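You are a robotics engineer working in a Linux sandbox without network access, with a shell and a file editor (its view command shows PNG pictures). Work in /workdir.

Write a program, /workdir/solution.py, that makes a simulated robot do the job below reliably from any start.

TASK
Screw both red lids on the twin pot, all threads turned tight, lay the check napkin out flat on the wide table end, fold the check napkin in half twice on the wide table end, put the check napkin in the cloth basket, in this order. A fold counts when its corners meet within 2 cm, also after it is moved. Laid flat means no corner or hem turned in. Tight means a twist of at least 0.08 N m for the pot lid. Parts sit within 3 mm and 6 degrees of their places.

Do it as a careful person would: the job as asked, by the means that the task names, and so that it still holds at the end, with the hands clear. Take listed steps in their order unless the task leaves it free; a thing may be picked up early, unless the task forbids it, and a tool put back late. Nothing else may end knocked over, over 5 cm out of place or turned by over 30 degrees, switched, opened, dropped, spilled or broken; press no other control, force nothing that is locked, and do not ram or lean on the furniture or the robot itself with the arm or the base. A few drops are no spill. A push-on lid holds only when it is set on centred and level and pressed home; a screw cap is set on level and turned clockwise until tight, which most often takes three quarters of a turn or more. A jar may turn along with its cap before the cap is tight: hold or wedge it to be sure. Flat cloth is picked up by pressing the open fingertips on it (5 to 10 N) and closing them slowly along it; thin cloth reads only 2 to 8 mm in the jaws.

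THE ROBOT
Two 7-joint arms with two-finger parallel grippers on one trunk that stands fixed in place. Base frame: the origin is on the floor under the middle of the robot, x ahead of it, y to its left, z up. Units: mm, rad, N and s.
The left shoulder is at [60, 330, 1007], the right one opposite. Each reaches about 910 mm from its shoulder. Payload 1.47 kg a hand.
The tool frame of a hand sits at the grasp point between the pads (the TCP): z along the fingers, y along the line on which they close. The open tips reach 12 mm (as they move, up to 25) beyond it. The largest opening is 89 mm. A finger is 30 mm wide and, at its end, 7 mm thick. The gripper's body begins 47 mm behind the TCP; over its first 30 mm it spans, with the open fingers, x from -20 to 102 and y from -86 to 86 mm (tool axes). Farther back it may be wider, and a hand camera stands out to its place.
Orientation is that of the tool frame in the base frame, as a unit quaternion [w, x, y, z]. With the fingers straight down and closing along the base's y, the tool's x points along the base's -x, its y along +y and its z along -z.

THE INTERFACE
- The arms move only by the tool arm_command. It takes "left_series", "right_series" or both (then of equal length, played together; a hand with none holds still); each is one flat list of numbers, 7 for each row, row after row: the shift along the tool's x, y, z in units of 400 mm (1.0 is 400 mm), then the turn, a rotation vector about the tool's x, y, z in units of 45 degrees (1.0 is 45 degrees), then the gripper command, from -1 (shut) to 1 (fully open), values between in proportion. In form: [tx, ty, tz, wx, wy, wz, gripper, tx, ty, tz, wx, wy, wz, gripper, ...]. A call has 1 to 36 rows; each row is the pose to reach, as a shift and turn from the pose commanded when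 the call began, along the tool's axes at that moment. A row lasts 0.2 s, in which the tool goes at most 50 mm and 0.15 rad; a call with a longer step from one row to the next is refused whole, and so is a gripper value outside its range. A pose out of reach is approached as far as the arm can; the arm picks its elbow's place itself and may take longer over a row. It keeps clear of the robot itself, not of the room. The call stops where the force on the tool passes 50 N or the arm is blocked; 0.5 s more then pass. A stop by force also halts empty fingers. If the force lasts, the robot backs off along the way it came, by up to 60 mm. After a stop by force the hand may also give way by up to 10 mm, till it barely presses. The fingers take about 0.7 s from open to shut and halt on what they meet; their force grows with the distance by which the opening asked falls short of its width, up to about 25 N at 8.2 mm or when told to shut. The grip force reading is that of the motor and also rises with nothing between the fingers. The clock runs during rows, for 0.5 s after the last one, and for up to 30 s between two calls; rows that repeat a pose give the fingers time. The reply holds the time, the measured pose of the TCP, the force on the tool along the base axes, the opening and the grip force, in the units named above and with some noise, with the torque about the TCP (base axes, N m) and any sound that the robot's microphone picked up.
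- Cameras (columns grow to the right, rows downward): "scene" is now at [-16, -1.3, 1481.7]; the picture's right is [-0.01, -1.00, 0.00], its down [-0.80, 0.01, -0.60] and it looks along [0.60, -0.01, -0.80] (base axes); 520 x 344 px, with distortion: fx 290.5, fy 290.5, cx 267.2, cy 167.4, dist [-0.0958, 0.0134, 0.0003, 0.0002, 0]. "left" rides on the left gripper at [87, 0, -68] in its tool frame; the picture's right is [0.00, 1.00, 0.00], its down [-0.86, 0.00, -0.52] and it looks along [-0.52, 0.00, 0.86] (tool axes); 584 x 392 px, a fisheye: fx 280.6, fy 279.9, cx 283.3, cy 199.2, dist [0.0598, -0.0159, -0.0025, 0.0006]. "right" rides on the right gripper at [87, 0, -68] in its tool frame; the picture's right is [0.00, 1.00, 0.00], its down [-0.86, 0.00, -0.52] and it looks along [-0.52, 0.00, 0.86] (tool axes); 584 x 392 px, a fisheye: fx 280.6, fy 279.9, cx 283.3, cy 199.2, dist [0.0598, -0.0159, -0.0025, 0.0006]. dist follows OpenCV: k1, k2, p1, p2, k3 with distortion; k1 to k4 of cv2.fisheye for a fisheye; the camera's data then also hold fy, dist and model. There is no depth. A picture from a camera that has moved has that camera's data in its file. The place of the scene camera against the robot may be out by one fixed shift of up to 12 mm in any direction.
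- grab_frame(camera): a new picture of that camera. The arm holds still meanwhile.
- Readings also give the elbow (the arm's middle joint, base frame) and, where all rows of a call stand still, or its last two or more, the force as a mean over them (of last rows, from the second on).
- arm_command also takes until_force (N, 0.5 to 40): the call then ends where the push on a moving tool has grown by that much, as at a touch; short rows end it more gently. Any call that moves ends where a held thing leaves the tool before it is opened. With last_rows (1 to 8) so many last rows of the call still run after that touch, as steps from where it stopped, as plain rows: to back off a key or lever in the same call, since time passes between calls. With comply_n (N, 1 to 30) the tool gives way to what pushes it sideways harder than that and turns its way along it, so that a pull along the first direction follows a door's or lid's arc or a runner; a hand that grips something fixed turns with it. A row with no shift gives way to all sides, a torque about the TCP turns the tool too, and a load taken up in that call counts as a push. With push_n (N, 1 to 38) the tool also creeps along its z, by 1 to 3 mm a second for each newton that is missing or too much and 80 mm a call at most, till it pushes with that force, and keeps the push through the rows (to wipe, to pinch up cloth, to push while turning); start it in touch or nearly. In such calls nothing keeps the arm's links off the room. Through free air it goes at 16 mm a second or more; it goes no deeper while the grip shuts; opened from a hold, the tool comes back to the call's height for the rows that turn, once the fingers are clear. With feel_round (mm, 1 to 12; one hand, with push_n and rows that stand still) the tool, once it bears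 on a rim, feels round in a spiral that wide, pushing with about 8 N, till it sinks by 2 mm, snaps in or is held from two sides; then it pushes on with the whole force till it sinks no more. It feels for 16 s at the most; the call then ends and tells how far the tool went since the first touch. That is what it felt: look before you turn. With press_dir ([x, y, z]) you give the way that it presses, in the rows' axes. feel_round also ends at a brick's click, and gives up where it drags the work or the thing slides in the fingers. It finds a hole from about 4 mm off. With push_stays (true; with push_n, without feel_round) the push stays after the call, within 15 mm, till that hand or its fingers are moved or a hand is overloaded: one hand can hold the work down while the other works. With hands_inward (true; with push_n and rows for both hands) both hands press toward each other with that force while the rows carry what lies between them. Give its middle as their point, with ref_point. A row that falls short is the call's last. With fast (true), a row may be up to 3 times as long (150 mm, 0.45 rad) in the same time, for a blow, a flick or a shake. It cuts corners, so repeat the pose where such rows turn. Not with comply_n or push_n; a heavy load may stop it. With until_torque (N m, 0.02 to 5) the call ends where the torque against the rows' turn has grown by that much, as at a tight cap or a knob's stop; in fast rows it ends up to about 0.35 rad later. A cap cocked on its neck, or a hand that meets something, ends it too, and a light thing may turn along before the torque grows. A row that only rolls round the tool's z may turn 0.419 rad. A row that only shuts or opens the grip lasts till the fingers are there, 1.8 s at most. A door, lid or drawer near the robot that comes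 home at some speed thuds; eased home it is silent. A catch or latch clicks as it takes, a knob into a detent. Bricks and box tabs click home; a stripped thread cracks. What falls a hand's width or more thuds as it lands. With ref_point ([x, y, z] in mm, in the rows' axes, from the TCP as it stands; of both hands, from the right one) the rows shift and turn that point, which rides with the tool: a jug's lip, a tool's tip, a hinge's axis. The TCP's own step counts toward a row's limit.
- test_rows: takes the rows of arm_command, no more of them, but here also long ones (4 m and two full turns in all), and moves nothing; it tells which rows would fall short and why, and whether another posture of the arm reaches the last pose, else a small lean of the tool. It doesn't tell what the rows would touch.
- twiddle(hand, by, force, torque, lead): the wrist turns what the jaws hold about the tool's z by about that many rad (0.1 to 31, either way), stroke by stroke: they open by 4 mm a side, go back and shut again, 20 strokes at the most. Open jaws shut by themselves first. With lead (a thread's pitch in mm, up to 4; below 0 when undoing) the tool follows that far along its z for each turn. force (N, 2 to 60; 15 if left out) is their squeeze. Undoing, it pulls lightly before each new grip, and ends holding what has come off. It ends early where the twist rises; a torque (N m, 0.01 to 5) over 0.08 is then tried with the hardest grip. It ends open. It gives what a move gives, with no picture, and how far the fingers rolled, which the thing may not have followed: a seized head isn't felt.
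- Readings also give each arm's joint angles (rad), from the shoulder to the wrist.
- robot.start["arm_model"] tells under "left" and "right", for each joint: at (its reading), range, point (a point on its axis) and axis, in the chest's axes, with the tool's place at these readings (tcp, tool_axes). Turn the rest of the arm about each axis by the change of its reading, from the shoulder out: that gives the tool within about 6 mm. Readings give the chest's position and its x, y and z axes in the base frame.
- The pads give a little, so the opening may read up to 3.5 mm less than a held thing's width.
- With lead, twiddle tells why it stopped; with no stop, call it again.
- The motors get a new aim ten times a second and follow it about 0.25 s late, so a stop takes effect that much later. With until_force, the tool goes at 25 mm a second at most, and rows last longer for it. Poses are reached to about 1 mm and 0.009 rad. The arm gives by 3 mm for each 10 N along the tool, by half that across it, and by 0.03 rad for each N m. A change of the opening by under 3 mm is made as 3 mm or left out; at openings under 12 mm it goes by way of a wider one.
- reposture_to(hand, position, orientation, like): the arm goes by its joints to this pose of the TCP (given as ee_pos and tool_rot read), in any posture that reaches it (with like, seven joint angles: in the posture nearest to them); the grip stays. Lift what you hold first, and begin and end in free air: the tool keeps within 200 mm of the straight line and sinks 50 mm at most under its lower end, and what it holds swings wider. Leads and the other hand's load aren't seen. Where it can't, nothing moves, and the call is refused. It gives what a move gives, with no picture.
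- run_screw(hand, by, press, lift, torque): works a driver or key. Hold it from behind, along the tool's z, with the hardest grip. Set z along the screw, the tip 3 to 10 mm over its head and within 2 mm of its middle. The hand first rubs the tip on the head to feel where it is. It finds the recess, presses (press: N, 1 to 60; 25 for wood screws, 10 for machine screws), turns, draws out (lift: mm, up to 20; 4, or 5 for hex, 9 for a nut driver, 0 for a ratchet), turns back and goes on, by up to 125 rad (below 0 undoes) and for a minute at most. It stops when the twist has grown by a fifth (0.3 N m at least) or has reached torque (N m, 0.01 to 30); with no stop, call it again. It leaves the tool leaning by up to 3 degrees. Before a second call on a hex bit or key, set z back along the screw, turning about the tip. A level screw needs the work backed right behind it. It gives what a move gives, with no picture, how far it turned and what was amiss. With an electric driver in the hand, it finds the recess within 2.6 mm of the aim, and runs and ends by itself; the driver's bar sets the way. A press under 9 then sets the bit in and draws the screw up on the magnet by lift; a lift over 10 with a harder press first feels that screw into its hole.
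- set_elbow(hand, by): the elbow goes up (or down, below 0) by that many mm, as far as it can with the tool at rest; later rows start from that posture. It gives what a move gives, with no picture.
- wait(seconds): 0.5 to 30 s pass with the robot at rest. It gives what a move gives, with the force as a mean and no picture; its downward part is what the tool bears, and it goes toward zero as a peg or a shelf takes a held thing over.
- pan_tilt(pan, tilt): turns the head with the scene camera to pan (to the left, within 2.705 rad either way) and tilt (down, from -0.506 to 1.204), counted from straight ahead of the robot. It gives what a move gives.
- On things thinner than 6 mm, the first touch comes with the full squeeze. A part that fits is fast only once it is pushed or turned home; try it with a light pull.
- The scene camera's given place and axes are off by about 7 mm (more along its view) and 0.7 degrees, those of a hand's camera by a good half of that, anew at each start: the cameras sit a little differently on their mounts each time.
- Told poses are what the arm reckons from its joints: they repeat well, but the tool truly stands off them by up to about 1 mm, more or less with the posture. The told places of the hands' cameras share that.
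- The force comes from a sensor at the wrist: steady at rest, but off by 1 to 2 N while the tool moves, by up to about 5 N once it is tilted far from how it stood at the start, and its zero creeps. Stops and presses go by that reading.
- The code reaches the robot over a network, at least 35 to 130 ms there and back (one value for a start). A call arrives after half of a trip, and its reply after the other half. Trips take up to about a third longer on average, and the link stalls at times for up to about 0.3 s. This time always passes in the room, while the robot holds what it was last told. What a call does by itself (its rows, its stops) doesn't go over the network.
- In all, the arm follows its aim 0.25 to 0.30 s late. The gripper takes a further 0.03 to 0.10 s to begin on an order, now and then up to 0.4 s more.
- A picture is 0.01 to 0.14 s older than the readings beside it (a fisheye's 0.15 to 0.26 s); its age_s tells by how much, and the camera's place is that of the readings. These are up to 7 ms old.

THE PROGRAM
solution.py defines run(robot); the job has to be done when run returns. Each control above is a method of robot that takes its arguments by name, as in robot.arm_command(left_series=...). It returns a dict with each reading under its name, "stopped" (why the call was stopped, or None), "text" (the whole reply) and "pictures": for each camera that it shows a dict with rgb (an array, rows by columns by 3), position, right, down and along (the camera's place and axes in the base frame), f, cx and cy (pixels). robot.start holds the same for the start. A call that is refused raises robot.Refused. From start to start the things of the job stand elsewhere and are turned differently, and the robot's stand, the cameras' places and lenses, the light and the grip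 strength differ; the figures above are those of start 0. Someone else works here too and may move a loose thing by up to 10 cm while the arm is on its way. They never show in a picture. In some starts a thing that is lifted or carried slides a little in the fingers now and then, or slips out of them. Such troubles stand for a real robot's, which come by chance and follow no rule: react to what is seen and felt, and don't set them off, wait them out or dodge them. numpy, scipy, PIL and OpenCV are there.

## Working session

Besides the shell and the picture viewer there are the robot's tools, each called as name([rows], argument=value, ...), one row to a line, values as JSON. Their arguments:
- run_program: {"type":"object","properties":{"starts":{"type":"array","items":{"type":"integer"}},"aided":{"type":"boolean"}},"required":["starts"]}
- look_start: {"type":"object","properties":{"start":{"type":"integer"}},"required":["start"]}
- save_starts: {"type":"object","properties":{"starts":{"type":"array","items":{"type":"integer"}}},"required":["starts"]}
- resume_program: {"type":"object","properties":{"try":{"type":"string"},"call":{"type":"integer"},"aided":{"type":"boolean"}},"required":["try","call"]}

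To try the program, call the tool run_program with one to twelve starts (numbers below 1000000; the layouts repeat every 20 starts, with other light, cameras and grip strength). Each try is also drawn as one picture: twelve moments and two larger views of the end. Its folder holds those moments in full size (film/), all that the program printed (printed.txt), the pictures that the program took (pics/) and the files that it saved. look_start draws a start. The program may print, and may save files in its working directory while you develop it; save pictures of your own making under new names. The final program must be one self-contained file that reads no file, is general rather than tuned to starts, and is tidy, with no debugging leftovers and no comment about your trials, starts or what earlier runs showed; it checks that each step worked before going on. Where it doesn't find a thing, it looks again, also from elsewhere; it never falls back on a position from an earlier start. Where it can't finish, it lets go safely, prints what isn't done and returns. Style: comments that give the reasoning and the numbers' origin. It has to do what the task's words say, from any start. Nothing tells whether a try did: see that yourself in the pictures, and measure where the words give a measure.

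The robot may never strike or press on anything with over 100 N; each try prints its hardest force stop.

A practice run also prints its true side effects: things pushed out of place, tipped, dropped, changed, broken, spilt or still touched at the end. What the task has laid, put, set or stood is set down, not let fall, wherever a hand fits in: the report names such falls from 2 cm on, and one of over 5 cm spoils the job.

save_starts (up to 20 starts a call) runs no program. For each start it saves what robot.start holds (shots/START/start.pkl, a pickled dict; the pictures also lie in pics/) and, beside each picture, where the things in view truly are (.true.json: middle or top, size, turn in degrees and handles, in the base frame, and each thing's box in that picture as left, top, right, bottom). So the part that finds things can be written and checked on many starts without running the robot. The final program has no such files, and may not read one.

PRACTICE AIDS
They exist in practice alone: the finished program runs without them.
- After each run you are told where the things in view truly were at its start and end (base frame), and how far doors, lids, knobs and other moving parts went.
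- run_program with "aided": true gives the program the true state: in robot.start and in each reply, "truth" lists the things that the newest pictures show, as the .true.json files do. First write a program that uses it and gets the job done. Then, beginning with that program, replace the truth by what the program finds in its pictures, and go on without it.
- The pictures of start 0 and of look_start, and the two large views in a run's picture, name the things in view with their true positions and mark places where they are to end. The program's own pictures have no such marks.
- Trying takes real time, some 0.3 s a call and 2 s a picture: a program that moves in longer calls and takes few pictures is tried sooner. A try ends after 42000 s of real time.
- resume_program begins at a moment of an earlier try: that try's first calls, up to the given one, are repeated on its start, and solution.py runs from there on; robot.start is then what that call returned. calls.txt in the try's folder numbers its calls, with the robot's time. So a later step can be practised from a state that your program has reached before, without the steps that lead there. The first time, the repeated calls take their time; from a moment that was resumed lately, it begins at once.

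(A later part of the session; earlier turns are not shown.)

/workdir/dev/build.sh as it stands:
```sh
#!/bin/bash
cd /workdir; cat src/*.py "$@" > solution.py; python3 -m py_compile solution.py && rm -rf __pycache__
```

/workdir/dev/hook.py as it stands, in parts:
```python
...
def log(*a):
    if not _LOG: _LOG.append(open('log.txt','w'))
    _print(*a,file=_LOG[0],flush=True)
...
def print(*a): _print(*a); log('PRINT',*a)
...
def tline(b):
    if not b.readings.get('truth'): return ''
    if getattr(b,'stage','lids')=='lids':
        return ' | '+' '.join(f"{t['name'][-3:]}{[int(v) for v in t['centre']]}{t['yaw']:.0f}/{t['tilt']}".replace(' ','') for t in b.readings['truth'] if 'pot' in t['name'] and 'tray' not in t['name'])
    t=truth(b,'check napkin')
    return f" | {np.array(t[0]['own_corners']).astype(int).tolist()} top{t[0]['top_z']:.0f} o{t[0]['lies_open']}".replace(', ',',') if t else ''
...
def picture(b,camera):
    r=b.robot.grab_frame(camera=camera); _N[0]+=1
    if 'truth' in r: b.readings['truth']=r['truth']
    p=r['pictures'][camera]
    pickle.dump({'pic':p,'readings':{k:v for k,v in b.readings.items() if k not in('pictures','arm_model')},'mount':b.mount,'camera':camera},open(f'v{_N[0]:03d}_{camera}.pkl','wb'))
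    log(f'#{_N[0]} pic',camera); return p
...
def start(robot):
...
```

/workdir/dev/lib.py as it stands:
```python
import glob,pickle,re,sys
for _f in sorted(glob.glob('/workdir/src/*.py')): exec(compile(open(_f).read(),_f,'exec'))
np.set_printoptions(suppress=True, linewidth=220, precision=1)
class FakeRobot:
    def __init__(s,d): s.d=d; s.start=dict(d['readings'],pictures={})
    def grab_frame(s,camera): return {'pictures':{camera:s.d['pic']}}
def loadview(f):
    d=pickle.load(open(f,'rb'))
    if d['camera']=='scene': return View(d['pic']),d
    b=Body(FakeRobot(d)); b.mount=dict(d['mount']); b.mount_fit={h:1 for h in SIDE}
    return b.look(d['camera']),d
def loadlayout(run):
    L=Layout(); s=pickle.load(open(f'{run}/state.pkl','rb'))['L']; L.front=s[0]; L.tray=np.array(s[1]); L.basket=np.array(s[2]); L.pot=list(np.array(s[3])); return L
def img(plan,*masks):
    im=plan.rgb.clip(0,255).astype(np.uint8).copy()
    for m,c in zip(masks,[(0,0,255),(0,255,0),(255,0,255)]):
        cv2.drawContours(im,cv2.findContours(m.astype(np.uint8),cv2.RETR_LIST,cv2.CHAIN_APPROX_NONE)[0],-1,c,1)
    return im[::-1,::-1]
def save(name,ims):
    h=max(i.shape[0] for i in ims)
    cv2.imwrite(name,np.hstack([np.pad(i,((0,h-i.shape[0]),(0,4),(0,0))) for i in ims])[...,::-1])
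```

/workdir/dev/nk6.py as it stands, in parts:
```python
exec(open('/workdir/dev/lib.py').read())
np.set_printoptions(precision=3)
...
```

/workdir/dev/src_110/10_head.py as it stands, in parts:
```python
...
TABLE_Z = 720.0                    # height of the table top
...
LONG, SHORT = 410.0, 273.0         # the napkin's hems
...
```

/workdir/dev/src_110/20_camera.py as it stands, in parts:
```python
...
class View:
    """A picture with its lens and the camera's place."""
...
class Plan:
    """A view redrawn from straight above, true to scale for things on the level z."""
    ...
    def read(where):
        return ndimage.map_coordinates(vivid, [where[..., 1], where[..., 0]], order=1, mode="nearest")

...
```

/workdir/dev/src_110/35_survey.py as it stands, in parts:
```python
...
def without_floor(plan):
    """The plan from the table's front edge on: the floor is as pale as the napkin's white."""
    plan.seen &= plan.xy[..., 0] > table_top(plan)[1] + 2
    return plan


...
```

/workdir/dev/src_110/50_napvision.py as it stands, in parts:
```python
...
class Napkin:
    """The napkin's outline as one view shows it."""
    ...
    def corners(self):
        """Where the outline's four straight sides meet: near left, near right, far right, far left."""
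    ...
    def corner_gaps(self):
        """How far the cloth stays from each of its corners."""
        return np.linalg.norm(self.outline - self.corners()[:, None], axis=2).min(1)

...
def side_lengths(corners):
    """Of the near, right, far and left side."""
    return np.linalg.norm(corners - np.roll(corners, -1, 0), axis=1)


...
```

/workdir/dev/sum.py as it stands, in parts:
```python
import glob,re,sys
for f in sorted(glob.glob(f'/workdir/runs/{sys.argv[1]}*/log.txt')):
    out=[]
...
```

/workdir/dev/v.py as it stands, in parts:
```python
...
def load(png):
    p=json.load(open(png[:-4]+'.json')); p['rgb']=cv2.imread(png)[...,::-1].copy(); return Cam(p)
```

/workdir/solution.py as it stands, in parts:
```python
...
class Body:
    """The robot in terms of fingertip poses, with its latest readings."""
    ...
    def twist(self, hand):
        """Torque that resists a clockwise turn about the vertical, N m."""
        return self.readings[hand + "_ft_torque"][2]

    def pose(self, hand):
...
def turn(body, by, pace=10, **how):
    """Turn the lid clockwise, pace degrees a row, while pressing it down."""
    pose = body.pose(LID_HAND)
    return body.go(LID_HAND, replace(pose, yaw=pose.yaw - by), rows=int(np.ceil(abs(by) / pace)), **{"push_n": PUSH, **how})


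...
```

run_program(starts=[220,221,222,223,224,225,226,227,228,229,230,231])

```text
start 220: the program ran to its end; ended at 495 s after 215 calls; force stops 0; side effects: none; picture: runs/110_start220/film.png
truly, at the start (base frame, mm): twin pot middle [602.0, -281.0, 759.0], turned -98.0 degrees; pot lid middle [504.0, -222.0, 731.0], turned -98.0 degrees; pot lid middle [491.0, -311.0, 731.0], turned -98.0 degrees; check napkin middle [581.0, 20.0, 739.0], its own corners [[518.0, 74.0, 724.0], [560.0, -60.0, 731.0], [533.0, -91.0, 738.0], [625.0, 94.0, 721.0]], 30% lying open; wide table end top [565.0, 0.0, 720.0], turned 90.0 degrees; cloth basket top [538.0, 342.0, 724.0], turned -94.0 degrees; pot tray middle [547.0, -274.0, 726.0], turned -98.0 degrees; cloth basket middle [538.0, 342.0, 737.0], turned -94.0 degrees
truly, at the end (base frame, mm): twin pot middle [617.0, -292.0, 759.0], turned -91.0 degrees; pot lid middle [618.0, -251.0, 790.0], turned -90.0 degrees; pot lid middle [616.0, -333.0, 790.0], turned -91.0 degrees; check napkin middle [538.0, 376.0, 726.0], its own corners [[605.0, 277.0, 725.0], [598.0, 274.0, 732.0], [597.0, 273.0, 730.0], [602.0, 275.0, 731.0]], 26% lying open; wide table end top [565.0, 0.0, 720.0], turned 90.0 degrees; cloth basket top [542.0, 378.0, 724.0], turned -92.0 degrees; cloth basket middle [542.0, 378.0, 737.0], turned -92.0 degrees; dish cloth middle [481.0, -601.0, 723.0], its own corners [[544.0, -657.0, 721.0], [545.0, -650.0, 723.0], [542.0, -650.0, 724.0], [539.0, -655.0, 725.0]], 27% lying open; pot tray middle [559.0, -294.0, 726.0], turned -90.0 degrees; food container middle [660.0, -590.0, 746.0], turned 94.0 degrees; pastry brush middle [695.0, 540.0, 726.0], turned -94.0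 degrees
done

start 221: the program ran to its end; ended at 840 s after 357 calls; force stops 0; side effects: none; picture: runs/110_start221/film.png
truly, at the start (base frame, mm): twin pot middle [733.0, -419.0, 759.0], turned -90.0 degrees; pot lid middle [627.0, -375.0, 731.0], turned -90.0 degrees; pot lid middle [628.0, -465.0, 731.0], turned -90.0 degrees; check napkin middle [731.0, -79.0, 739.0], its own corners [[668.0, -26.0, 724.0], [710.0, -160.0, 731.0], [683.0, -190.0, 738.0], [775.0, -6.0, 721.0]], 30% lying open; wide table end top [715.0, -100.0, 720.0], turned 90.0 degrees; cloth basket top [667.0, 238.0, 724.0], turned -89.0 degrees; cloth basket middle [667.0, 238.0, 737.0], turned -89.0 degrees; dish cloth middle [631.0, -701.0, 723.0], its own corners [[694.0, -757.0, 721.0], [695.0, -750.0, 723.0], [692.0, -750.0, 724.0], [689.0, -755.0, 725.0]], 27% lying open
truly, at the end (base frame, mm): twin pot middle [739.0, -420.0, 759.0], turned -92.0 degrees; pot lid middle [740.0, -379.0, 790.0], turned -89.0 degrees; pot lid middle [738.0, -461.0, 790.0], turned -92.0 degrees; check napkin middle [663.0, 265.0, 726.0], its own corners [[728.0, 165.0, 725.0], [726.0, 168.0, 727.0], [726.0, 165.0, 728.0], [719.0, 177.0, 729.0]], 26% lying open; wide table end top [715.0, -100.0, 720.0], turned 90.0 degrees; cloth basket top [666.0, 264.0, 724.0], turned -90.0 degrees; pot tray middle [681.0, -420.0, 726.0], turned -90.0 degrees; cloth basket middle [666.0, 264.0, 737.0], turned -90.0 degrees
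lids: the lid is not in the fingers
napkin: after the second fold the corners lie some 60 mm apart
done

start 222: the program ran to its end; ended at 512 s after 223 calls; force stops 0; side effects: none; picture: runs/110_start222/film.png
truly, at the start (base frame, mm): twin pot middle [538.0, -239.0, 759.0], turned -95.0 degrees; pot lid middle [438.0, -185.0, 731.0], turned -95.0 degrees; pot lid middle [429.0, -274.0, 731.0], turned -95.0 degrees; check napkin middle [531.0, 70.0, 739.0], its own corners [[468.0, 124.0, 724.0], [510.0, -10.0, 731.0], [483.0, -41.0, 738.0], [575.0, 144.0, 721.0]], 30% lying open; wide table end top [515.0, 50.0, 720.0], turned 90.0 degrees; cloth basket top [478.0, 393.0, 724.0], turned -101.0 degrees; cloth basket middle [478.0, 393.0, 737.0], turned -101.0 degrees; pot tray middle [483.0, -234.0, 726.0], turned -95.0 degrees
truly, at the end (base frame, mm): twin pot middle [556.0, -251.0, 759.0], turned -88.0 degrees; pot lid middle [555.0, -210.0, 790.0], turned -88.0 degrees; pot lid middle [557.0, -292.0, 790.0], turned -88.0 degrees; check napkin middle [480.0, 429.0, 726.0], its own corners [[526.0, 321.0, 728.0], [528.0, 321.0, 729.0], [525.0, 317.0, 729.0], [527.0, 322.0, 727.0]], 26% lying open; wide table end top [515.0, 50.0, 720.0], turned 90.0 degrees; cloth basket top [484.0, 430.0, 724.0], turned -100.0 degrees; cloth basket middle [484.0, 430.0, 737.0], turned -100.0 degrees; dish cloth middle [431.0, -551.0, 723.0], its own corners [[494.0, -607.0, 721.0], [495.0, -600.0, 723.0], [492.0, -600.0, 724.0], [489.0, -605.0, 725.0]], 27% lying open; pot tray middle [498.0, -254.0, 726.0], turned -87.0 degrees; food container middle [610.0, -540.0, 746.0], turned 94.0 degrees; pastry brush middle [645.0, 590.0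, 726.0], turned -94.0 degrees
done

start 223: the program ran to its end; ended at 448 s after 204 calls; force stops 0; side effects: none; picture: runs/110_start223/film.png
truly, at the start (base frame, mm): twin pot middle [687.0, -292.0, 759.0], turned -94.0 degrees; pot lid middle [585.0, -240.0, 731.0], turned -94.0 degrees; pot lid middle [579.0, -330.0, 731.0], turned -94.0 degrees; check napkin middle [681.0, 20.0, 739.0], its own corners [[618.0, 74.0, 724.0], [660.0, -60.0, 731.0], [633.0, -91.0, 738.0], [725.0, 94.0, 721.0]], 30% lying open; wide table end top [665.0, 0.0, 720.0], turned 90.0 degrees; cloth basket top [609.0, 397.0, 724.0], turned -94.0 degrees; dish cloth middle [581.0, -601.0, 723.0], its own corners [[644.0, -657.0, 721.0], [645.0, -650.0, 723.0], [642.0, -650.0, 724.0], [639.0, -655.0, 725.0]], 27% lying open; cloth basket middle [609.0, 397.0, 737.0], turned -94.0 degrees
truly, at the end (base frame, mm): twin pot middle [690.0, -292.0, 759.0], turned -93.0 degrees; pot lid middle [692.0, -251.0, 790.0], turned -95.0 degrees; pot lid middle [688.0, -333.0, 790.0], turned -78.0 degrees; check napkin middle [605.0, 396.0, 726.0], its own corners [[659.0, 291.0, 728.0], [661.0, 291.0, 729.0], [660.0, 289.0, 731.0], [663.0, 293.0, 729.0]], 26% lying open; wide table end top [665.0, 0.0, 720.0], turned 90.0 degrees; cloth basket top [609.0, 397.0, 724.0], turned -94.0 degrees; cloth basket middle [609.0, 397.0, 737.0], turned -94.0 degrees; dish cloth middle [581.0, -601.0, 723.0], its own corners [[644.0, -657.0, 721.0], [645.0, -650.0, 723.0], [642.0, -650.0, 724.0], [639.0, -655.0, 725.0]], 27% lying open; pot tray middle [634.0, -289.0, 726.0], turned -94.0 degrees
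lids: the lid has slid in the fingers
done

start 224: the program ran to its end; ended at 536 s after 223 calls; force stops 0; side effects: none; picture: runs/110_start224/film.png
truly, at the start (base frame, mm): twin pot middle [580.0, -205.0, 759.0], turned -86.0 degrees; pot lid middle [472.0, -168.0, 731.0], turned -86.0 degrees; pot lid middle [479.0, -258.0, 731.0], turned -86.0 degrees; check napkin middle [581.0, 120.0, 739.0], its own corners [[518.0, 174.0, 724.0], [560.0, 40.0, 731.0], [533.0, 9.0, 738.0], [625.0, 194.0, 721.0]], 30% lying open; wide table end top [565.0, 100.0, 720.0], turned 90.0 degrees; cloth basket top [519.0, 438.0, 724.0], turned -85.0 degrees; pot tray middle [525.0, -209.0, 726.0], turned -86.0 degrees; cloth basket middle [519.0, 438.0, 737.0], turned -85.0 degrees
truly, at the end (base frame, mm): twin pot middle [585.0, -215.0, 759.0], turned -86.0 degrees; pot lid middle [582.0, -174.0, 790.0], turned -87.0 degrees; pot lid middle [588.0, -256.0, 790.0], turned -86.0 degrees; check napkin middle [510.0, 476.0, 726.0], its own corners [[578.0, 378.0, 727.0], [578.0, 379.0, 728.0], [577.0, 376.0, 731.0], [579.0, 380.0, 727.0]], 26% lying open; wide table end top [565.0, 100.0, 720.0], turned 90.0 degrees; cloth basket top [515.0, 476.0, 724.0], turned -87.0 degrees; dish cloth middle [481.0, -501.0, 723.0], its own corners [[544.0, -557.0, 721.0], [545.0, -550.0, 723.0], [542.0, -550.0, 724.0], [539.0, -555.0, 725.0]], 27% lying open; cloth basket middle [515.0, 476.0, 737.0], turned -87.0 degrees; pot tray middle [528.0, -219.0, 726.0], turned -86.0 degrees; food container middle [660.0, -490.0, 746.0], turned 94.0 degrees
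lids: the lid has slid in the fingers
done

start 225: the program ran to its end; ended at 1059 s after 432 calls; force stops 0; side effects: none; picture: runs/110_start225/film.png
truly, at the start (base frame, mm): twin pot middle [594.0, -239.0, 759.0], turned -90.0 degrees; pot lid middle [489.0, -194.0, 731.0], turned -90.0 degrees; pot lid middle [489.0, -284.0, 731.0], turned -90.0 degrees; check napkin middle [581.0, 70.0, 739.0], its own corners [[518.0, 124.0, 724.0], [560.0, -10.0, 731.0], [533.0, -41.0, 738.0], [625.0, 144.0, 721.0]], 30% lying open; wide table end top [565.0, 50.0, 720.0], turned 90.0 degrees; cloth basket top [500.0, 425.0, 724.0], turned -94.0 degrees; dish cloth middle [481.0, -551.0, 723.0], its own corners [[544.0, -607.0, 721.0], [545.0, -600.0, 723.0], [542.0, -600.0, 724.0], [539.0, -605.0, 725.0]], 27% lying open; cloth basket middle [500.0, 425.0, 737.0], turned -94.0 degrees; food container middle [660.0, -540.0, 746.0], turned 94.0 degrees; pastry brush middle [695.0, 590.0, 726.0], turned -94.0 degrees
truly, at the end (base frame, mm): twin pot middle [596.0, -238.0, 759.0], turned -92.0 degrees; pot lid middle [597.0, -197.0, 790.0], turned -92.0 degrees; pot lid middle [595.0, -279.0, 790.0], turned -86.0 degrees; check napkin middle [496.0, 445.0, 727.0], its own corners [[556.0, 342.0, 728.0], [550.0, 342.0, 728.0], [547.0, 340.0, 734.0], [557.0, 341.0, 727.0]], 27% lying open; wide table end top [565.0, 50.0, 720.0], turned 90.0 degrees; cloth basket top [502.0, 445.0, 724.0], turned -93.0 degrees; cloth basket middle [502.0, 445.0, 737.0], turned -93.0 degrees; dish cloth middle [481.0, -551.0, 723.0], its own corners [[544.0, -607.0, 721.0], [545.0, -600.0, 723.0], [542.0, -600.0, 724.0], [539.0, -605.0, 725.0]],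 27% lying open; pot tray middle [540.0, -239.0, 726.0], turned -90.0 degrees; food container middle [660.0, -540.0, 746.0], turned 94.0 degrees
napkin: found no long hem
napkin: after the second fold the corners lie some 34 mm apart
done

start 226: the program ran to its end; ended at 467 s after 206 calls; force stops 0; side effects: none; picture: runs/110_start226/film.png
truly, at the start (base frame, mm): twin pot middle [631.0, -406.0, 759.0], turned -96.0 degrees; pot lid middle [531.0, -349.0, 731.0], turned -96.0 degrees; pot lid middle [521.0, -439.0, 731.0], turned -96.0 degrees; check napkin middle [631.0, -80.0, 739.0], its own corners [[568.0, -26.0, 724.0], [610.0, -160.0, 731.0], [583.0, -190.0, 738.0], [675.0, -6.0, 721.0]], 30% lying open; wide table end top [615.0, -100.0, 720.0], turned 90.0 degrees; cloth basket top [566.0, 297.0, 724.0], turned -86.0 degrees; cloth basket middle [566.0, 297.0, 737.0], turned -86.0 degrees; pot tray middle [576.0, -400.0, 726.0], turned -96.0 degrees
truly, at the end (base frame, mm): twin pot middle [639.0, -407.0, 759.0], turned -99.0 degrees; pot lid middle [645.0, -367.0, 790.0], turned -96.0 degrees; pot lid middle [632.0, -448.0, 790.0], turned -99.0 degrees; check napkin middle [560.0, 294.0, 726.0], its own corners [[635.0, 201.0, 733.0], [631.0, 200.0, 731.0], [631.0, 198.0, 732.0], [634.0, 203.0, 731.0]], 26% lying open; wide table end top [615.0, -100.0, 720.0], turned 90.0 degrees; cloth basket top [566.0, 297.0, 724.0], turned -86.0 degrees; pot tray middle [580.0, -400.0, 726.0], turned -97.0 degrees; cloth basket middle [566.0, 297.0, 737.0], turned -86.0 degrees; dish cloth middle [531.0, -701.0, 723.0], its own corners [[594.0, -757.0, 721.0], [595.0, -750.0, 723.0], [592.0, -750.0, 724.0], [589.0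, -755.0, 725.0]], 27% lying open
done

start 227: the program ran to its end; ended at 641 s after 268 calls; force stops 0; side effects: none; picture: runs/110_start227/film.png
truly, at the start (base frame, mm): twin pot middle [690.0, -310.0, 759.0], turned -90.0 degrees; pot lid middle [585.0, -265.0, 731.0], turned -90.0 degrees; pot lid middle [585.0, -355.0, 731.0], turned -90.0 degrees; check napkin middle [681.0, 21.0, 739.0], its own corners [[618.0, 74.0, 724.0], [660.0, -60.0, 731.0], [633.0, -90.0, 738.0], [725.0, 94.0, 721.0]], 30% lying open; wide table end top [665.0, 0.0, 720.0], turned 90.0 degrees; cloth basket top [643.0, 409.0, 724.0], turned -89.0 degrees; dish cloth middle [581.0, -601.0, 723.0], its own corners [[644.0, -657.0, 721.0], [645.0, -650.0, 723.0], [642.0, -650.0, 724.0], [639.0, -655.0, 725.0]], 27% lying open; food container middle [760.0, -590.0, 746.0], turned 94.0 degrees; cloth basket middle [643.0, 409.0, 737.0], turned -89.0 degrees
truly, at the end (base frame, mm): twin pot middle [690.0, -311.0, 759.0], turned -86.0 degrees; pot lid middle [687.0, -270.0, 790.0], turned -92.0 degrees; pot lid middle [692.0, -352.0, 790.0], turned -78.0 degrees; check napkin middle [637.0, 407.0, 726.0], its own corners [[701.0, 307.0, 725.0], [699.0, 305.0, 726.0], [700.0, 306.0, 728.0], [690.0, 320.0, 726.0]], 26% lying open; wide table end top [665.0, 0.0, 720.0], turned 90.0 degrees; cloth basket top [643.0, 409.0, 724.0], turned -89.0 degrees; dish cloth middle [581.0, -601.0, 723.0], its own corners [[644.0, -657.0, 721.0], [645.0, -650.0, 723.0], [642.0, -650.0, 724.0], [639.0, -655.0, 725.0]], 27% lying open; cloth basket middle [643.0, 409.0, 737.0], turned -89.0 degrees; pot tray middle [637.0, -310.0, 726.0], turned -90.0 degrees
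lids: the lid has slid in the fingers
lids: the lid is not in the fingers
done

start 228: the program ran to its end; ended at 930 s after 393 calls; force stops 0; side effects: none; picture: runs/110_start228/film.png
truly, at the start (base frame, mm): twin pot middle [583.0, -296.0, 759.0], turned -85.0 degrees; pot lid middle [474.0, -259.0, 731.0], turned -85.0 degrees; pot lid middle [481.0, -349.0, 731.0], turned -85.0 degrees; check napkin middle [581.0, 20.0, 739.0], its own corners [[518.0, 74.0, 724.0], [560.0, -60.0, 731.0], [533.0, -91.0, 738.0], [625.0, 94.0, 721.0]], 30% lying open; wide table end top [565.0, 0.0, 720.0], turned 90.0 degrees; cloth basket top [515.0, 438.0, 724.0], turned -93.0 degrees; pot tray middle [528.0, -300.0, 726.0], turned -85.0 degrees; cloth basket middle [515.0, 438.0, 737.0], turned -93.0 degrees
truly, at the end (base frame, mm): twin pot middle [585.0, -295.0, 759.0], turned -83.0 degrees; pot lid middle [580.0, -255.0, 790.0], turned -86.0 degrees; pot lid middle [590.0, -336.0, 790.0], turned -69.0 degrees; check napkin middle [505.0, 435.0, 727.0], its own corners [[563.0, 336.0, 735.0], [565.0, 334.0, 736.0], [563.0, 332.0, 740.0], [561.0, 338.0, 732.0]], 26% lying open; wide table end top [565.0, 0.0, 720.0], turned 90.0 degrees; cloth basket top [515.0, 438.0, 724.0], turned -93.0 degrees; cloth basket middle [515.0, 438.0, 737.0], turned -93.0 degrees; dish cloth middle [481.0, -601.0, 723.0], its own corners [[544.0, -657.0, 721.0], [545.0, -650.0, 723.0], [542.0, -650.0, 724.0], [539.0, -655.0, 725.0]], 27% lying open; pot tray middle [530.0, -300.0, 726.0], turned -86.0 degrees; food container middle [660.0, -590.0, 746.0], turned 94.0 degrees; pastry brush middle [695.0, 540.0, 726.0], turned -94.0 degrees
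napkin: the far hand holds the upper layer only
done

start 229: the program ran to its end; ended at 470 s after 206 calls; force stops 0; side effects: none; picture: runs/110_start229/film.png
truly, at the start (base frame, mm): twin pot middle [683.0, -279.0, 759.0], turned -107.0 degrees; pot lid middle [595.0, -206.0, 731.0], turned -107.0 degrees; pot lid middle [569.0, -292.0, 731.0], turned -107.0 degrees; check napkin middle [681.0, 71.0, 739.0], its own corners [[618.0, 124.0, 724.0], [660.0, -10.0, 731.0], [633.0, -40.0, 738.0], [725.0, 144.0, 721.0]], 30% lying open; wide table end top [665.0, 50.0, 720.0], turned 90.0 degrees; cloth basket top [616.0, 481.0, 724.0], turned -97.0 degrees; dish cloth middle [581.0, -551.0, 723.0], its own corners [[644.0, -607.0, 721.0], [645.0, -600.0, 723.0], [642.0, -600.0, 724.0], [639.0, -605.0, 725.0]], 27% lying open; cloth basket middle [616.0, 481.0, 737.0], turned -97.0 degrees; food container middle [760.0, -540.0, 746.0], turned 94.0 degrees
truly, at the end (base frame, mm): twin pot middle [691.0, -281.0, 759.0], turned -110.0 degrees; pot lid middle [704.0, -243.0, 790.0], turned -108.0 degrees; pot lid middle [677.0, -320.0, 790.0], turned -105.0 degrees; check napkin middle [610.0, 480.0, 726.0], its own corners [[657.0, 372.0, 730.0], [657.0, 371.0, 731.0], [657.0, 370.0, 734.0], [656.0, 371.0, 729.0]], 26% lying open; wide table end top [665.0, 50.0, 720.0], turned 90.0 degrees; cloth basket top [616.0, 481.0, 724.0], turned -97.0 degrees; dish cloth middle [581.0, -551.0, 723.0], its own corners [[644.0, -607.0, 721.0], [645.0, -600.0, 723.0], [642.0, -600.0, 724.0], [639.0, -605.0, 725.0]], 27% lying open; cloth basket middle [616.0, 481.0, 737.0], turned -97.0 degrees; pot tray middle [633.0, -264.0,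 726.0], turned -107.0 degrees
done

start 230: the program ran to its end; ended at 440 s after 191 calls; force stops 0; side effects: none; picture: runs/110_start230/film.png
truly, at the start (base frame, mm): twin pot middle [587.0, -313.0, 759.0], turned -79.0 degrees; pot lid middle [475.0, -290.0, 731.0], turned -79.0 degrees; pot lid middle [493.0, -378.0, 731.0], turned -79.0 degrees; check napkin middle [581.0, 20.0, 739.0], its own corners [[518.0, 74.0, 724.0], [560.0, -60.0, 731.0], [533.0, -91.0, 738.0], [625.0, 94.0, 721.0]], 30% lying open; wide table end top [565.0, 0.0, 720.0], turned 90.0 degrees; cloth basket top [530.0, 392.0, 724.0], turned -89.0 degrees; cloth basket middle [530.0, 392.0, 737.0], turned -89.0 degrees; pot tray middle [533.0, -324.0, 726.0], turned -79.0 degrees
truly, at the end (base frame, mm): twin pot middle [593.0, -313.0, 759.0], turned -81.0 degrees; pot lid middle [587.0, -272.0, 790.0], turned -80.0 degrees; pot lid middle [599.0, -354.0, 790.0], turned -83.0 degrees; check napkin middle [524.0, 391.0, 726.0], its own corners [[588.0, 292.0, 729.0], [587.0, 289.0, 729.0], [584.0, 290.0, 734.0], [589.0, 293.0, 729.0]], 26% lying open; wide table end top [565.0, 0.0, 720.0], turned 90.0 degrees; cloth basket top [530.0, 392.0, 724.0], turned -89.0 degrees; cloth basket middle [530.0, 392.0, 737.0], turned -89.0 degrees; dish cloth middle [481.0, -601.0, 723.0], its own corners [[544.0, -657.0, 721.0], [545.0, -650.0, 723.0], [542.0, -650.0, 724.0], [539.0, -655.0, 725.0]], 27% lying open; pot tray middle [535.0, -324.0, 726.0], turned -79.0 degrees; food container middle [660.0, -590.0, 746.0], turned 94.0 degrees; pastry brush middle [695.0, 540.0, 726.0], turned -94.0 degrees
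done

start 231: the program ran to its end; ended at 1586 s after 636 calls; force stops 0; side effects: none; picture: runs/110_start231/film.png
truly, at the start (base frame, mm): twin pot middle [638.0, -283.0, 759.0], turned -86.0 degrees; pot lid middle [531.0, -244.0, 731.0], turned -86.0 degrees; pot lid middle [536.0, -334.0, 731.0], turned -86.0 degrees; check napkin middle [631.0, 20.0, 739.0], its own corners [[568.0, 74.0, 724.0], [610.0, -60.0, 731.0], [583.0, -91.0, 738.0], [675.0, 94.0, 721.0]], 30% lying open; wide table end top [615.0, 0.0, 720.0], turned 90.0 degrees; cloth basket top [590.0, 350.0, 724.0], turned -92.0 degrees; cloth basket middle [590.0, 350.0, 737.0], turned -92.0 degrees; pot tray middle [583.0, -286.0, 726.0], turned -86.0 degrees
truly, at the end (base frame, mm): twin pot middle [644.0, -297.0, 759.0], turned -86.0 degrees; pot lid middle [641.0, -256.0, 790.0], turned -86.0 degrees; pot lid middle [647.0, -338.0, 790.0], turned -86.0 degrees; check napkin middle [586.0, 389.0, 727.0], its own corners [[649.0, 290.0, 726.0], [649.0, 290.0, 727.0], [647.0, 289.0, 732.0], [649.0, 291.0, 725.0]], 26% lying open; wide table end top [615.0, 0.0, 720.0], turned 90.0 degrees; cloth basket top [592.0, 391.0, 724.0], turned -90.0 degrees; cloth basket middle [592.0, 391.0, 737.0], turned -90.0 degrees; dish cloth middle [531.0, -601.0, 723.0], its own corners [[594.0, -657.0, 721.0], [595.0, -650.0, 723.0], [592.0, -650.0, 724.0], [589.0, -655.0, 725.0]], 27% lying open; pot tray middle [587.0, -302.0, 726.0], turned -85.0 degrees
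napkin: the folded napkin's crest can't be taken
napkin: after the second fold the corners lie some 64 mm apart
napkin: the napkin is not in the fingers
napkin: stopped in row 23 (left hand): the held thing left the tool; the commanded pose is now the measured one
napkin: a corner is turned in
done
```

```bash
cd /workdir
ls runs/110_start223; head -75 runs/110_start223/calls.txt | cut -c1-220
```

```text
calls.txt
film
film.png
pics
printed.txt
solution.py
1 7.2 s arm_command
2 8.4 s pan_tilt
3 8.5 s grab_frame
4 12.4 s arm_command
5 12.5 s grab_frame
6 15.4 s arm_command
7 15.5 s grab_frame
8 16.6 s arm_command
9 20.8 s arm_command
10 22.5 s arm_command
11 24.1 s arm_command
12 25.9 s arm_command
13 26.0 s grab_frame
14 27.5 s arm_command
15 27.5 s grab_frame
16 29.4 s arm_command
17 33.7 s arm_command
18 34.9 s arm_command
19 36.3 s arm_command
20 40.1 s arm_command
21 40.2 s grab_frame
22 42.1 s reposture_to
23 47.2 s arm_command
24 47.3 s grab_frame
25 48.4 s arm_command
26 52.6 s arm_command
27 54.3 s arm_command
28 55.9 s arm_command
29 57.9 s arm_command
30 58.0 s grab_frame
31 59.5 s arm_command
32 59.5 s grab_frame
33 61.7 s arm_command
34 63.1 s arm_command
35 65.6 s arm_command
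36 69.8 s arm_command
37 71.2 s arm_command
38 72.0 s arm_command
39 74.8 s arm_command
40 76.3 s arm_command
41 79.5 s arm_command
42 80.5 s arm_command
43 81.5 s arm_command
44 82.5 s arm_command
45 83.5 s arm_command
46 84.7 s arm_command
47 85.7 s arm_command
48 86.8 s arm_command
49 87.8 s arm_command
50 88.8 s arm_command
51 90.5 s arm_command
52 91.5 s arm_command
53 93.5 s arm_command
54 93.5 s grab_frame
55 97.6 s arm_command
56 97.7 s grab_frame
57 98.7 s arm_command
58 102.9 s arm_command
59 104.6 s arm_command
60 106.2 s arm_command
61 108.2 s arm_command
62 108.3 s grab_frame
63 109.7 s arm_command
64 109.8 s grab_frame
65 112.5 s arm_command
66 114.9 s arm_command
67 118.7 s arm_command
68 120.1 s arm_command
69 120.9 s arm_command
70 123.7 s arm_command
71 125.5 s arm_command
72 129.5 s arm_command
73 130.5 s arm_command
74 131.5 s arm_command
75 132.5 s arm_command
```

```bash
cd /workdir; head -50 runs/110_start228/calls.txt | cut -c1-220; echo; for r in runs/109_start19[678] runs/109_start20[0127] runs/109_start21[13]; do echo $r; grep "'push_n': 9}" $r/log.txt | sed -E 's/.* F(\[[^]]*\]) tz([-0-9.]*) .*pot\[[^]]*\]([-0-9]*)\/0 lid\[[^]]*,([0-9]*)\]([-0-9]*)\/. lid\[[^]]*,([0-9]*)\]([-0-9]*).*/\2 \3 \4 \5 \6 \7/' | awk '{a=($3<795&&$3>780)?$4-$2:"-"; b=($5<795&&$5>780)?$6-$2:"-"; printf "%s(%s,%s) ",$1,a,b} END{print ""}'; done
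```

```text
1 7.1 s arm_command
2 8.1 s pan_tilt
3 8.2 s grab_frame
4 12.2 s arm_command
5 12.2 s grab_frame
6 14.0 s reposture_to
7 16.5 s arm_command
8 16.6 s grab_frame
9 17.6 s arm_command
10 21.8 s arm_command
11 23.4 s arm_command
12 25.0 s arm_command
13 26.8 s arm_command
14 26.9 s grab_frame
15 28.3 s arm_command
16 28.4 s grab_frame
17 30.7 s arm_command
18 32.2 s arm_command
19 34.7 s arm_command
20 39.5 s arm_command
21 40.9 s arm_command
22 41.7 s arm_command
23 44.5 s arm_command
24 46.0 s arm_command
25 50.4 s arm_command
26 51.5 s arm_command
27 52.5 s arm_command
28 53.5 s arm_command
29 54.5 s arm_command
30 55.5 s arm_command
31 56.5 s arm_command
32 57.7 s arm_command
33 58.7 s arm_command
34 60.3 s arm_command
35 61.1 s arm_command
36 65.4 s arm_command
37 65.5 s grab_frame
38 68.0 s arm_command
39 68.0 s grab_frame
40 69.1 s arm_command
41 73.3 s arm_command
42 74.8 s arm_command
43 76.4 s arm_command
44 78.2 s arm_command
45 78.3 s grab_frame
46 79.8 s arm_command
47 79.9 s grab_frame
48 82.5 s arm_command
49 85.0 s arm_command
50 88.0 s arm_command

runs/109_start196
0.08(-,18) 0.09(-,15) 0.08(-,13) 0.13(-,10) 0.14(-,7) 0.11(-,4) 0.14(-,1) 0.42(-,1) 0.07(21,0) 0.07(18,0) 0.08(16,0) 0.09(13,0) 0.12(11,1) 0.14(8,1) 0.15(5,1) 0.14(2,1) 0.44(1,0) 
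runs/109_start197
0.1(-,14) 0.11(-,11) 0.12(-,8) 0.15(-,5) 0.13(-,2) 0.22(-,0) 0.08(13,0) 0.12(10,-1) 0.13(8,-1) 0.15(5,-1) 0.14(3,0) 0.29(0,0) 
runs/109_start198
0.08(-,16) 0.1(-,13) 0.12(-,10) 0.14(-,7) 0.15(-,4) 0.13(-,1) 0.35(-,0) 0.11(13,-1) 0.13(10,-1) 0.12(8,0) 0.15(5,0) 0.15(2,0) 0.16(-1,0) 0.7(-2,-1) 
runs/109_start200
0.09(-,15) 0.1(-,12) 0.12(-,9) 0.14(-,6) 0.14(-,5) 0.14(-,1) 0.55(-,0) 0.06(20,0) 0.07(18,1) 0.09(15,1) 0.12(12,1) 0.13(9,1) 0.13(6,0) 0.12(3,0) 0.85(2,0) 
runs/109_start201
0.08(-,18) 0.1(-,15) 0.11(-,12) 0.06(-,10) 0.15(-,7) 0.12(-,4) 0.15(-,1) 0.57(-,0) 0.08(18,0) 0.09(15,0) 0.1(12,0) 0.12(9,0) 0.15(6,0) 0.15(5,0) 0.23(2,0) 
runs/109_start202
0.09(-,16) 0.1(-,12) 0.13(-,9) 0.14(-,6) 0.15(-,3) 0.16(-,0) 0.62(-,0) 0.07(21,0) 0.09(19,0) 0.09(16,0) 0.12(13,0) 0.13(10,0) 0.15(7,0) 0.15(4,0) 0.21(1,0) 
runs/109_start207
0.06(-,16) 0.08(-,13) 0.12(-,11) 0.13(-,8) 0.13(-,5) 0.12(-,2) 0.18(-,0) 0.07(18,0) 0.07(15,0) 0.09(12,0) 0.12(9,0) 0.14(7,0) 0.12(3,0) 0.15(1,0) 0.73(1,0) 
runs/109_start211
0.1(-,16) 0.12(-,13) 0.13(-,10) 0.15(-,7) 0.14(-,4) 0.15(-,1) 0.54(-,0) 0.08(17,0) 0.1(14,0) 0.11(11,0) 0.13(8,0) 0.14(5,0) 0.16(2,0) 0.16(-1,0) 0.69(0,1) 
runs/109_start213
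0.07(-,15) 0.1(-,12) 0.11(-,9) 0.12(-,6) 0.15(-,3) 0.14(-,1) 0.27(-,-2) 0.04(21,-3) 0.05(19,-2) 0.08(16,-2) 0.09(13,-2) 0.03(11,-2) 0.12(8,-2) 0.13(5,-2) 0.11(2,-2) 0.63(0,-2) 
```

```bash
cd /workdir; cp solution.py dev/final_110.py; cat > dev/q23.py <<'E'

def run(robot):
    b=Body(robot); b.stage='lids'; b.asked['right']=0
    log('START twist',b.twist('right'),b.readings['right_ft_torque'],b.readings['right_ft_force'],b.pose('right'),tline(b))
    print(robot.start['text'][-600:])
    print([t for t in robot.start.get('truth') or [] if 'pot' in t['name']])
    for _ in range(4):
        turn(b,3,1.5); print('twist',b.twist('right'),round(b.pose('right').yaw,1)); b.picture('right'); print(tline(b))
E
dev/build.sh dev/hook.py dev/q23.py
```

```text
(no output)
```

resume_program(try="110_start228", call=33, aided=true)

```text
start 228: the program ran to its end; ended at 63 s after 8 calls; force stops 0; side effects: pot lid1 is still touched; picture: runs/111_start228/film.png
truly, at the start (base frame, mm): twin pot middle [583.0, -296.0, 759.0], turned -85.0 degrees; pot lid middle [474.0, -259.0, 731.0], turned -85.0 degrees; pot lid middle [481.0, -349.0, 731.0], turned -85.0 degrees; check napkin middle [581.0, 20.0, 739.0], its own corners [[518.0, 74.0, 724.0], [560.0, -60.0, 731.0], [533.0, -91.0, 738.0], [625.0, 94.0, 721.0]], 30% lying open; wide table end top [565.0, 0.0, 720.0], turned 90.0 degrees; cloth basket top [515.0, 438.0, 724.0], turned -93.0 degrees; pot tray middle [528.0, -300.0, 726.0], turned -85.0 degrees; cloth basket middle [515.0, 438.0, 737.0], turned -93.0 degrees
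truly, at the end (base frame, mm): twin pot middle [585.0, -295.0, 759.0], turned -84.0 degrees; pot lid middle [476.0, -259.0, 731.0], turned -86.0 degrees; pot lid middle [589.0, -336.0, 790.0], turned -71.0 degrees; check napkin middle [581.0, 20.0, 739.0], its own corners [[518.0, 74.0, 724.0], [560.0, -60.0, 731.0], [533.0, -91.0, 738.0], [625.0, 94.0, 721.0]], 30% lying open; wide table end top [565.0, 0.0, 720.0], turned 90.0 degrees; cloth basket top [515.0, 438.0, 724.0], turned -93.0 degrees; pot tray middle [529.0, -300.0, 726.0], turned -86.0 degrees; food container middle [660.0, -590.0, 746.0], turned 94.0 degrees; dish cloth middle [481.0, -601.0, 723.0], its own corners [[544.0, -657.0, 721.0], [545.0, -650.0, 723.0], [542.0, -650.0, 724.0], [539.0, -655.0, 725.0]], 27% lying open; cloth basket middle [515.0, 438.0, 737.0], turned -93.0 degrees; square plate middle [930.0, -101.0, 738.0], turned 90.0 degrees; pastry brush middle [695.0, 540.0, 726.0], turned -94.0 degrees
2, -0.576, -0.143, 2.506, -0.084, 1.208, -0.286]
left_elbow: [-55.1, 314.9, 1281.0]
right_ee_pos: [588.3, -336.6, 811.1]
right_tool_rot: [-0.001, 0.994, -0.108, -0.003]
right_ft_force: [-1.7, 0.5, 9.2]
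right_ft_torque: [-0.03, -0.03, 0.27]
right_opening: 57.6
right_finger_force: 19.9
right_joint angles: [0.644, 0.522, -0.716, 1.967, 0.466, 0.827, -0.115]
right_elbow: [225.0, -249.0, 1241.0]
right joints allow a turn about the tool's z of: [3.491, -3.316]
chest position: [-0.1, 0.1, 1006.9]
chest axes: [[1.0, 0.0, 0.0002], [0.0, 1.0, -0.0001], [-0.0002, 0.0001, 1.0]]
head pan, tilt: [0.0, 0.92]
[{'name': 'twin pot', 'centre': [584.0, -296.0, 759.0], 'size': [148.0, 72.0, 70.0], 'yaw': -83.0, 'tilt': 0, 'foot_top_z': [724.0, 794.0]}, {'name': 'pot lid', 'centre': [475.0, -259.0, 731.0], 'size': [58.0, 58.0, 14.0], 'yaw': -85.0, 'tilt': 0, 'foot_top_z': [724.0, 738.0]}, {'name': 'pot lid', 'centre': [589.0, -336.0, 790.0], 'size': [58.0, 58.0, 14.0], 'yaw': -69.0, 'tilt': 0, 'foot_top_z': [783.0, 797.0]}, {'name': 'pot tray', 'centre': [529.0, -300.0, 726.0], 'size': [170.0, 220.0, 12.0], 'yaw': -85.0, 'tilt': 0, 'foot_top_z': [720.0, 732.0]}]
twist 0.52 165.1
 | pot[584,-296,759]-83/0 lid[475,-259,731]-85/0 lid[589,-336,790]-69/0
twist 0.49 161.9
 | pot[584,-296,759]-83/0 lid[475,-259,731]-85/0 lid[589,-336,790]-70/0
twist 0.56 159.1
 | pot[584,-295,759]-83/0 lid[475,-259,731]-85/0 lid[589,-336,790]-70/0
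twist 0.71 156.1
 | pot[585,-295,759]-84/0 lid[476,-259,731]-86/0 lid[589,-336,790]-71/0
```

```bash
cd /workdir; dev/build.sh; cmp solution.py dev/final_110.py && cmp solution.py runs/110_start220/solution.py && echo same
ls runs/110_start220/pics | grep png | tr '\n' ' '; cat runs/110_start220/pics/$(ls runs/110_start220/pics | grep json | tail -1)
```

```text
same
000_left.png 000_right.png 000_scene.png 004_scene.png 006_right.png 009_right.png 017_right.png 019_right.png 045_right.png 047_right.png 055_right.png 057_right.png 081_right.png 083_right.png 086_left.png 100_right.png 102_right.png 113_left.png 115_left.png 124_scene.png 128_left.png 136_scene.png 141_right.png 144_right.png 152_scene.png 156_right.png 164_scene.png 170_right.png 177_right.png 179_right.png 182_right.png 195_right.png 197_right.png 212_right.png 215_right.png 219_left.png 220_right.png 235_left.png 239_left.png 241_left.png 251_left.png 253_left.png {"position": [419.6, 331.3, 1100.5], "right": [-0.3546, 0.935, -0.0008], "down": [0.7996, 0.3037, 0.518], "along": [0.4846, 0.1831, -0.8553], "f": 280.6, "cx": 283.3, "cy": 199.2, "fy": 279.9, "dist": [0.0598, -0.0159, -0.0025, 0.0006], "model": "fisheye", "age_s": 0.252}
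```

View /workdir/runs/110_start227/film.png

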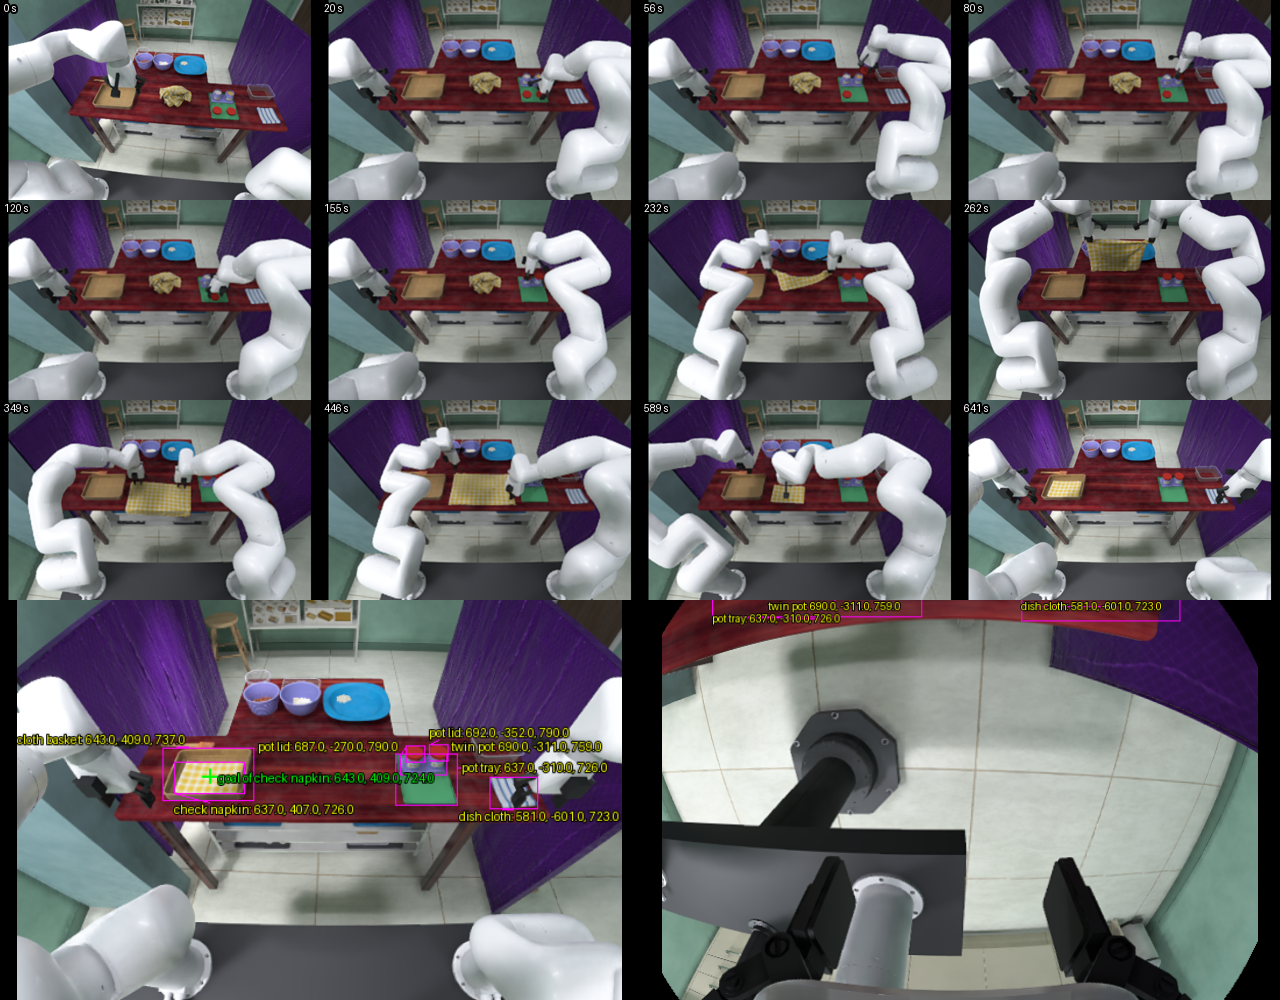

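```bash
cd /workdir; cat > dev/stages.py <<'E'
exec(open('/workdir/dev/lib.py').read())
import json
from PIL import Image
def view(f):
    p=json.load(open(f[:-3]+'json')); p['rgb']=np.array(Image.open(f).convert('RGB')); return View(p)
def nap(v,half):
    aim=v.place+v.axes[2]*(TABLE_Z-v.place[2])/v.axes[2][2]
    n=Napkin(without_floor(Plan(v,aim[:2],(330,400),TABLE_Z+2,2.0)))
    return Napkin(without_floor(Plan(v,n.middle,half)))
rows=[]
for run in sorted(glob.glob(f'runs/{sys.argv[1]}*')):
    fs=sorted(glob.glob(run+'/pics/*.png'),key=lambda f:int(f.split('/')[-1].split('_')[0])); ims=[]; s=run[-3:]
    for k,half,name in ((-11,(170,235),'flat'),(-9,(170,235),'strip'),(-5,(170,135),'packet')):
        try:
            n=nap(view(fs[k]),half); c=n.corners(); s+=f' | {name} {side_lengths(c).round().astype(int).tolist()}'
            if name=='flat': s+=f' area {n.area/LONG/SHORT:.2f} gaps {n.corner_gaps().round().astype(int).tolist()}'
            im=np.ascontiguousarray(img(n.plan)); im=cv2.resize(im,(2*half[1]+1,2*half[0]+1))
        except Setback as e: im=np.zeros((2*half[0]+1,2*half[1]+1,3),np.uint8); s+=f' {e}'
        cv2.putText(im,run[-3:]+' '+name,(4,16),0,0.55,(255,255,255),1); ims.append(im)
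    print(s); rows.append(np.hstack(ims))
for i in range(0,len(rows),6):
    part=rows[i:i+6]; part+= [np.zeros_like(rows[0])]*(6-len(part))
    sheet=np.vstack([np.hstack(part[j:j+2]) for j in range(0,6,2)])
    cv2.imwrite(f'/tmp/stages{i//6}.png',cv2.resize(sheet,None,fx=0.8,fy=0.8,interpolation=cv2.INTER_AREA)[...,::-1])
E
python3 dev/stages.py 110
```

```text
220 | flat [412, 273, 415, 269] area 1.01 gaps [0, 1, 2, 1] | strip [412, 139, 418, 137] | packet [213, 145, 214, 137]
221 | flat [416, 269, 412, 273] area 1.01 gaps [3, 1, 2, 10] | strip [412, 136, 418, 139] | packet [211, 138, 207, 138]
222 | flat [421, 276, 419, 276] area 1.04 gaps [7, 1, 3, 9] | strip [419, 140, 425, 141] | packet [213, 141, 213, 140]
223 | flat [402, 262, 401, 267] area 0.96 gaps [7, 2, 2, 4] | strip [403, 132, 402, 133] | packet [211, 139, 209, 136]
224 | flat [412, 272, 419, 273] area 1.02 gaps [3, 3, 2, 5] | strip [418, 137, 421, 140] | packet [210, 139, 211, 140]
225 | flat [423, 275, 423, 280] area 1.06 gaps [5, 1, 4, 3] | strip [430, 142, 428, 141] | packet [216, 150, 215, 142]
226 | flat [414, 273, 418, 274] area 1.02 gaps [2, 0, 2, 5] | strip [418, 138, 421, 141] | packet [208, 144, 212, 138]
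227 | flat [402, 266, 407, 267] area 0.97 gaps [2, 2, 2, 7] | strip [403, 136, 411, 136] | packet [214, 141, 215, 140]
228 | flat [424, 280, 420, 278] area 1.06 gaps [5, 1, 2, 5] | strip [424, 141, 427, 142] | packet [215, 142, 216, 142]
229 | flat [415, 273, 418, 275] area 1.03 gaps [4, 2, 3, 5] | strip [419, 139, 426, 141] | packet [211, 139, 216, 142]
230 | flat [421, 279, 423, 280] area 1.06 gaps [8, 2, 7, 4] | strip [427, 140, 429, 142] | packet [208, 141, 211, 136]
231 | flat [413, 274, 417, 273] area 1.02 gaps [4, 1, 4, 5] | strip [416, 139, 420, 139] | packet [215, 146, 220, 141]
```

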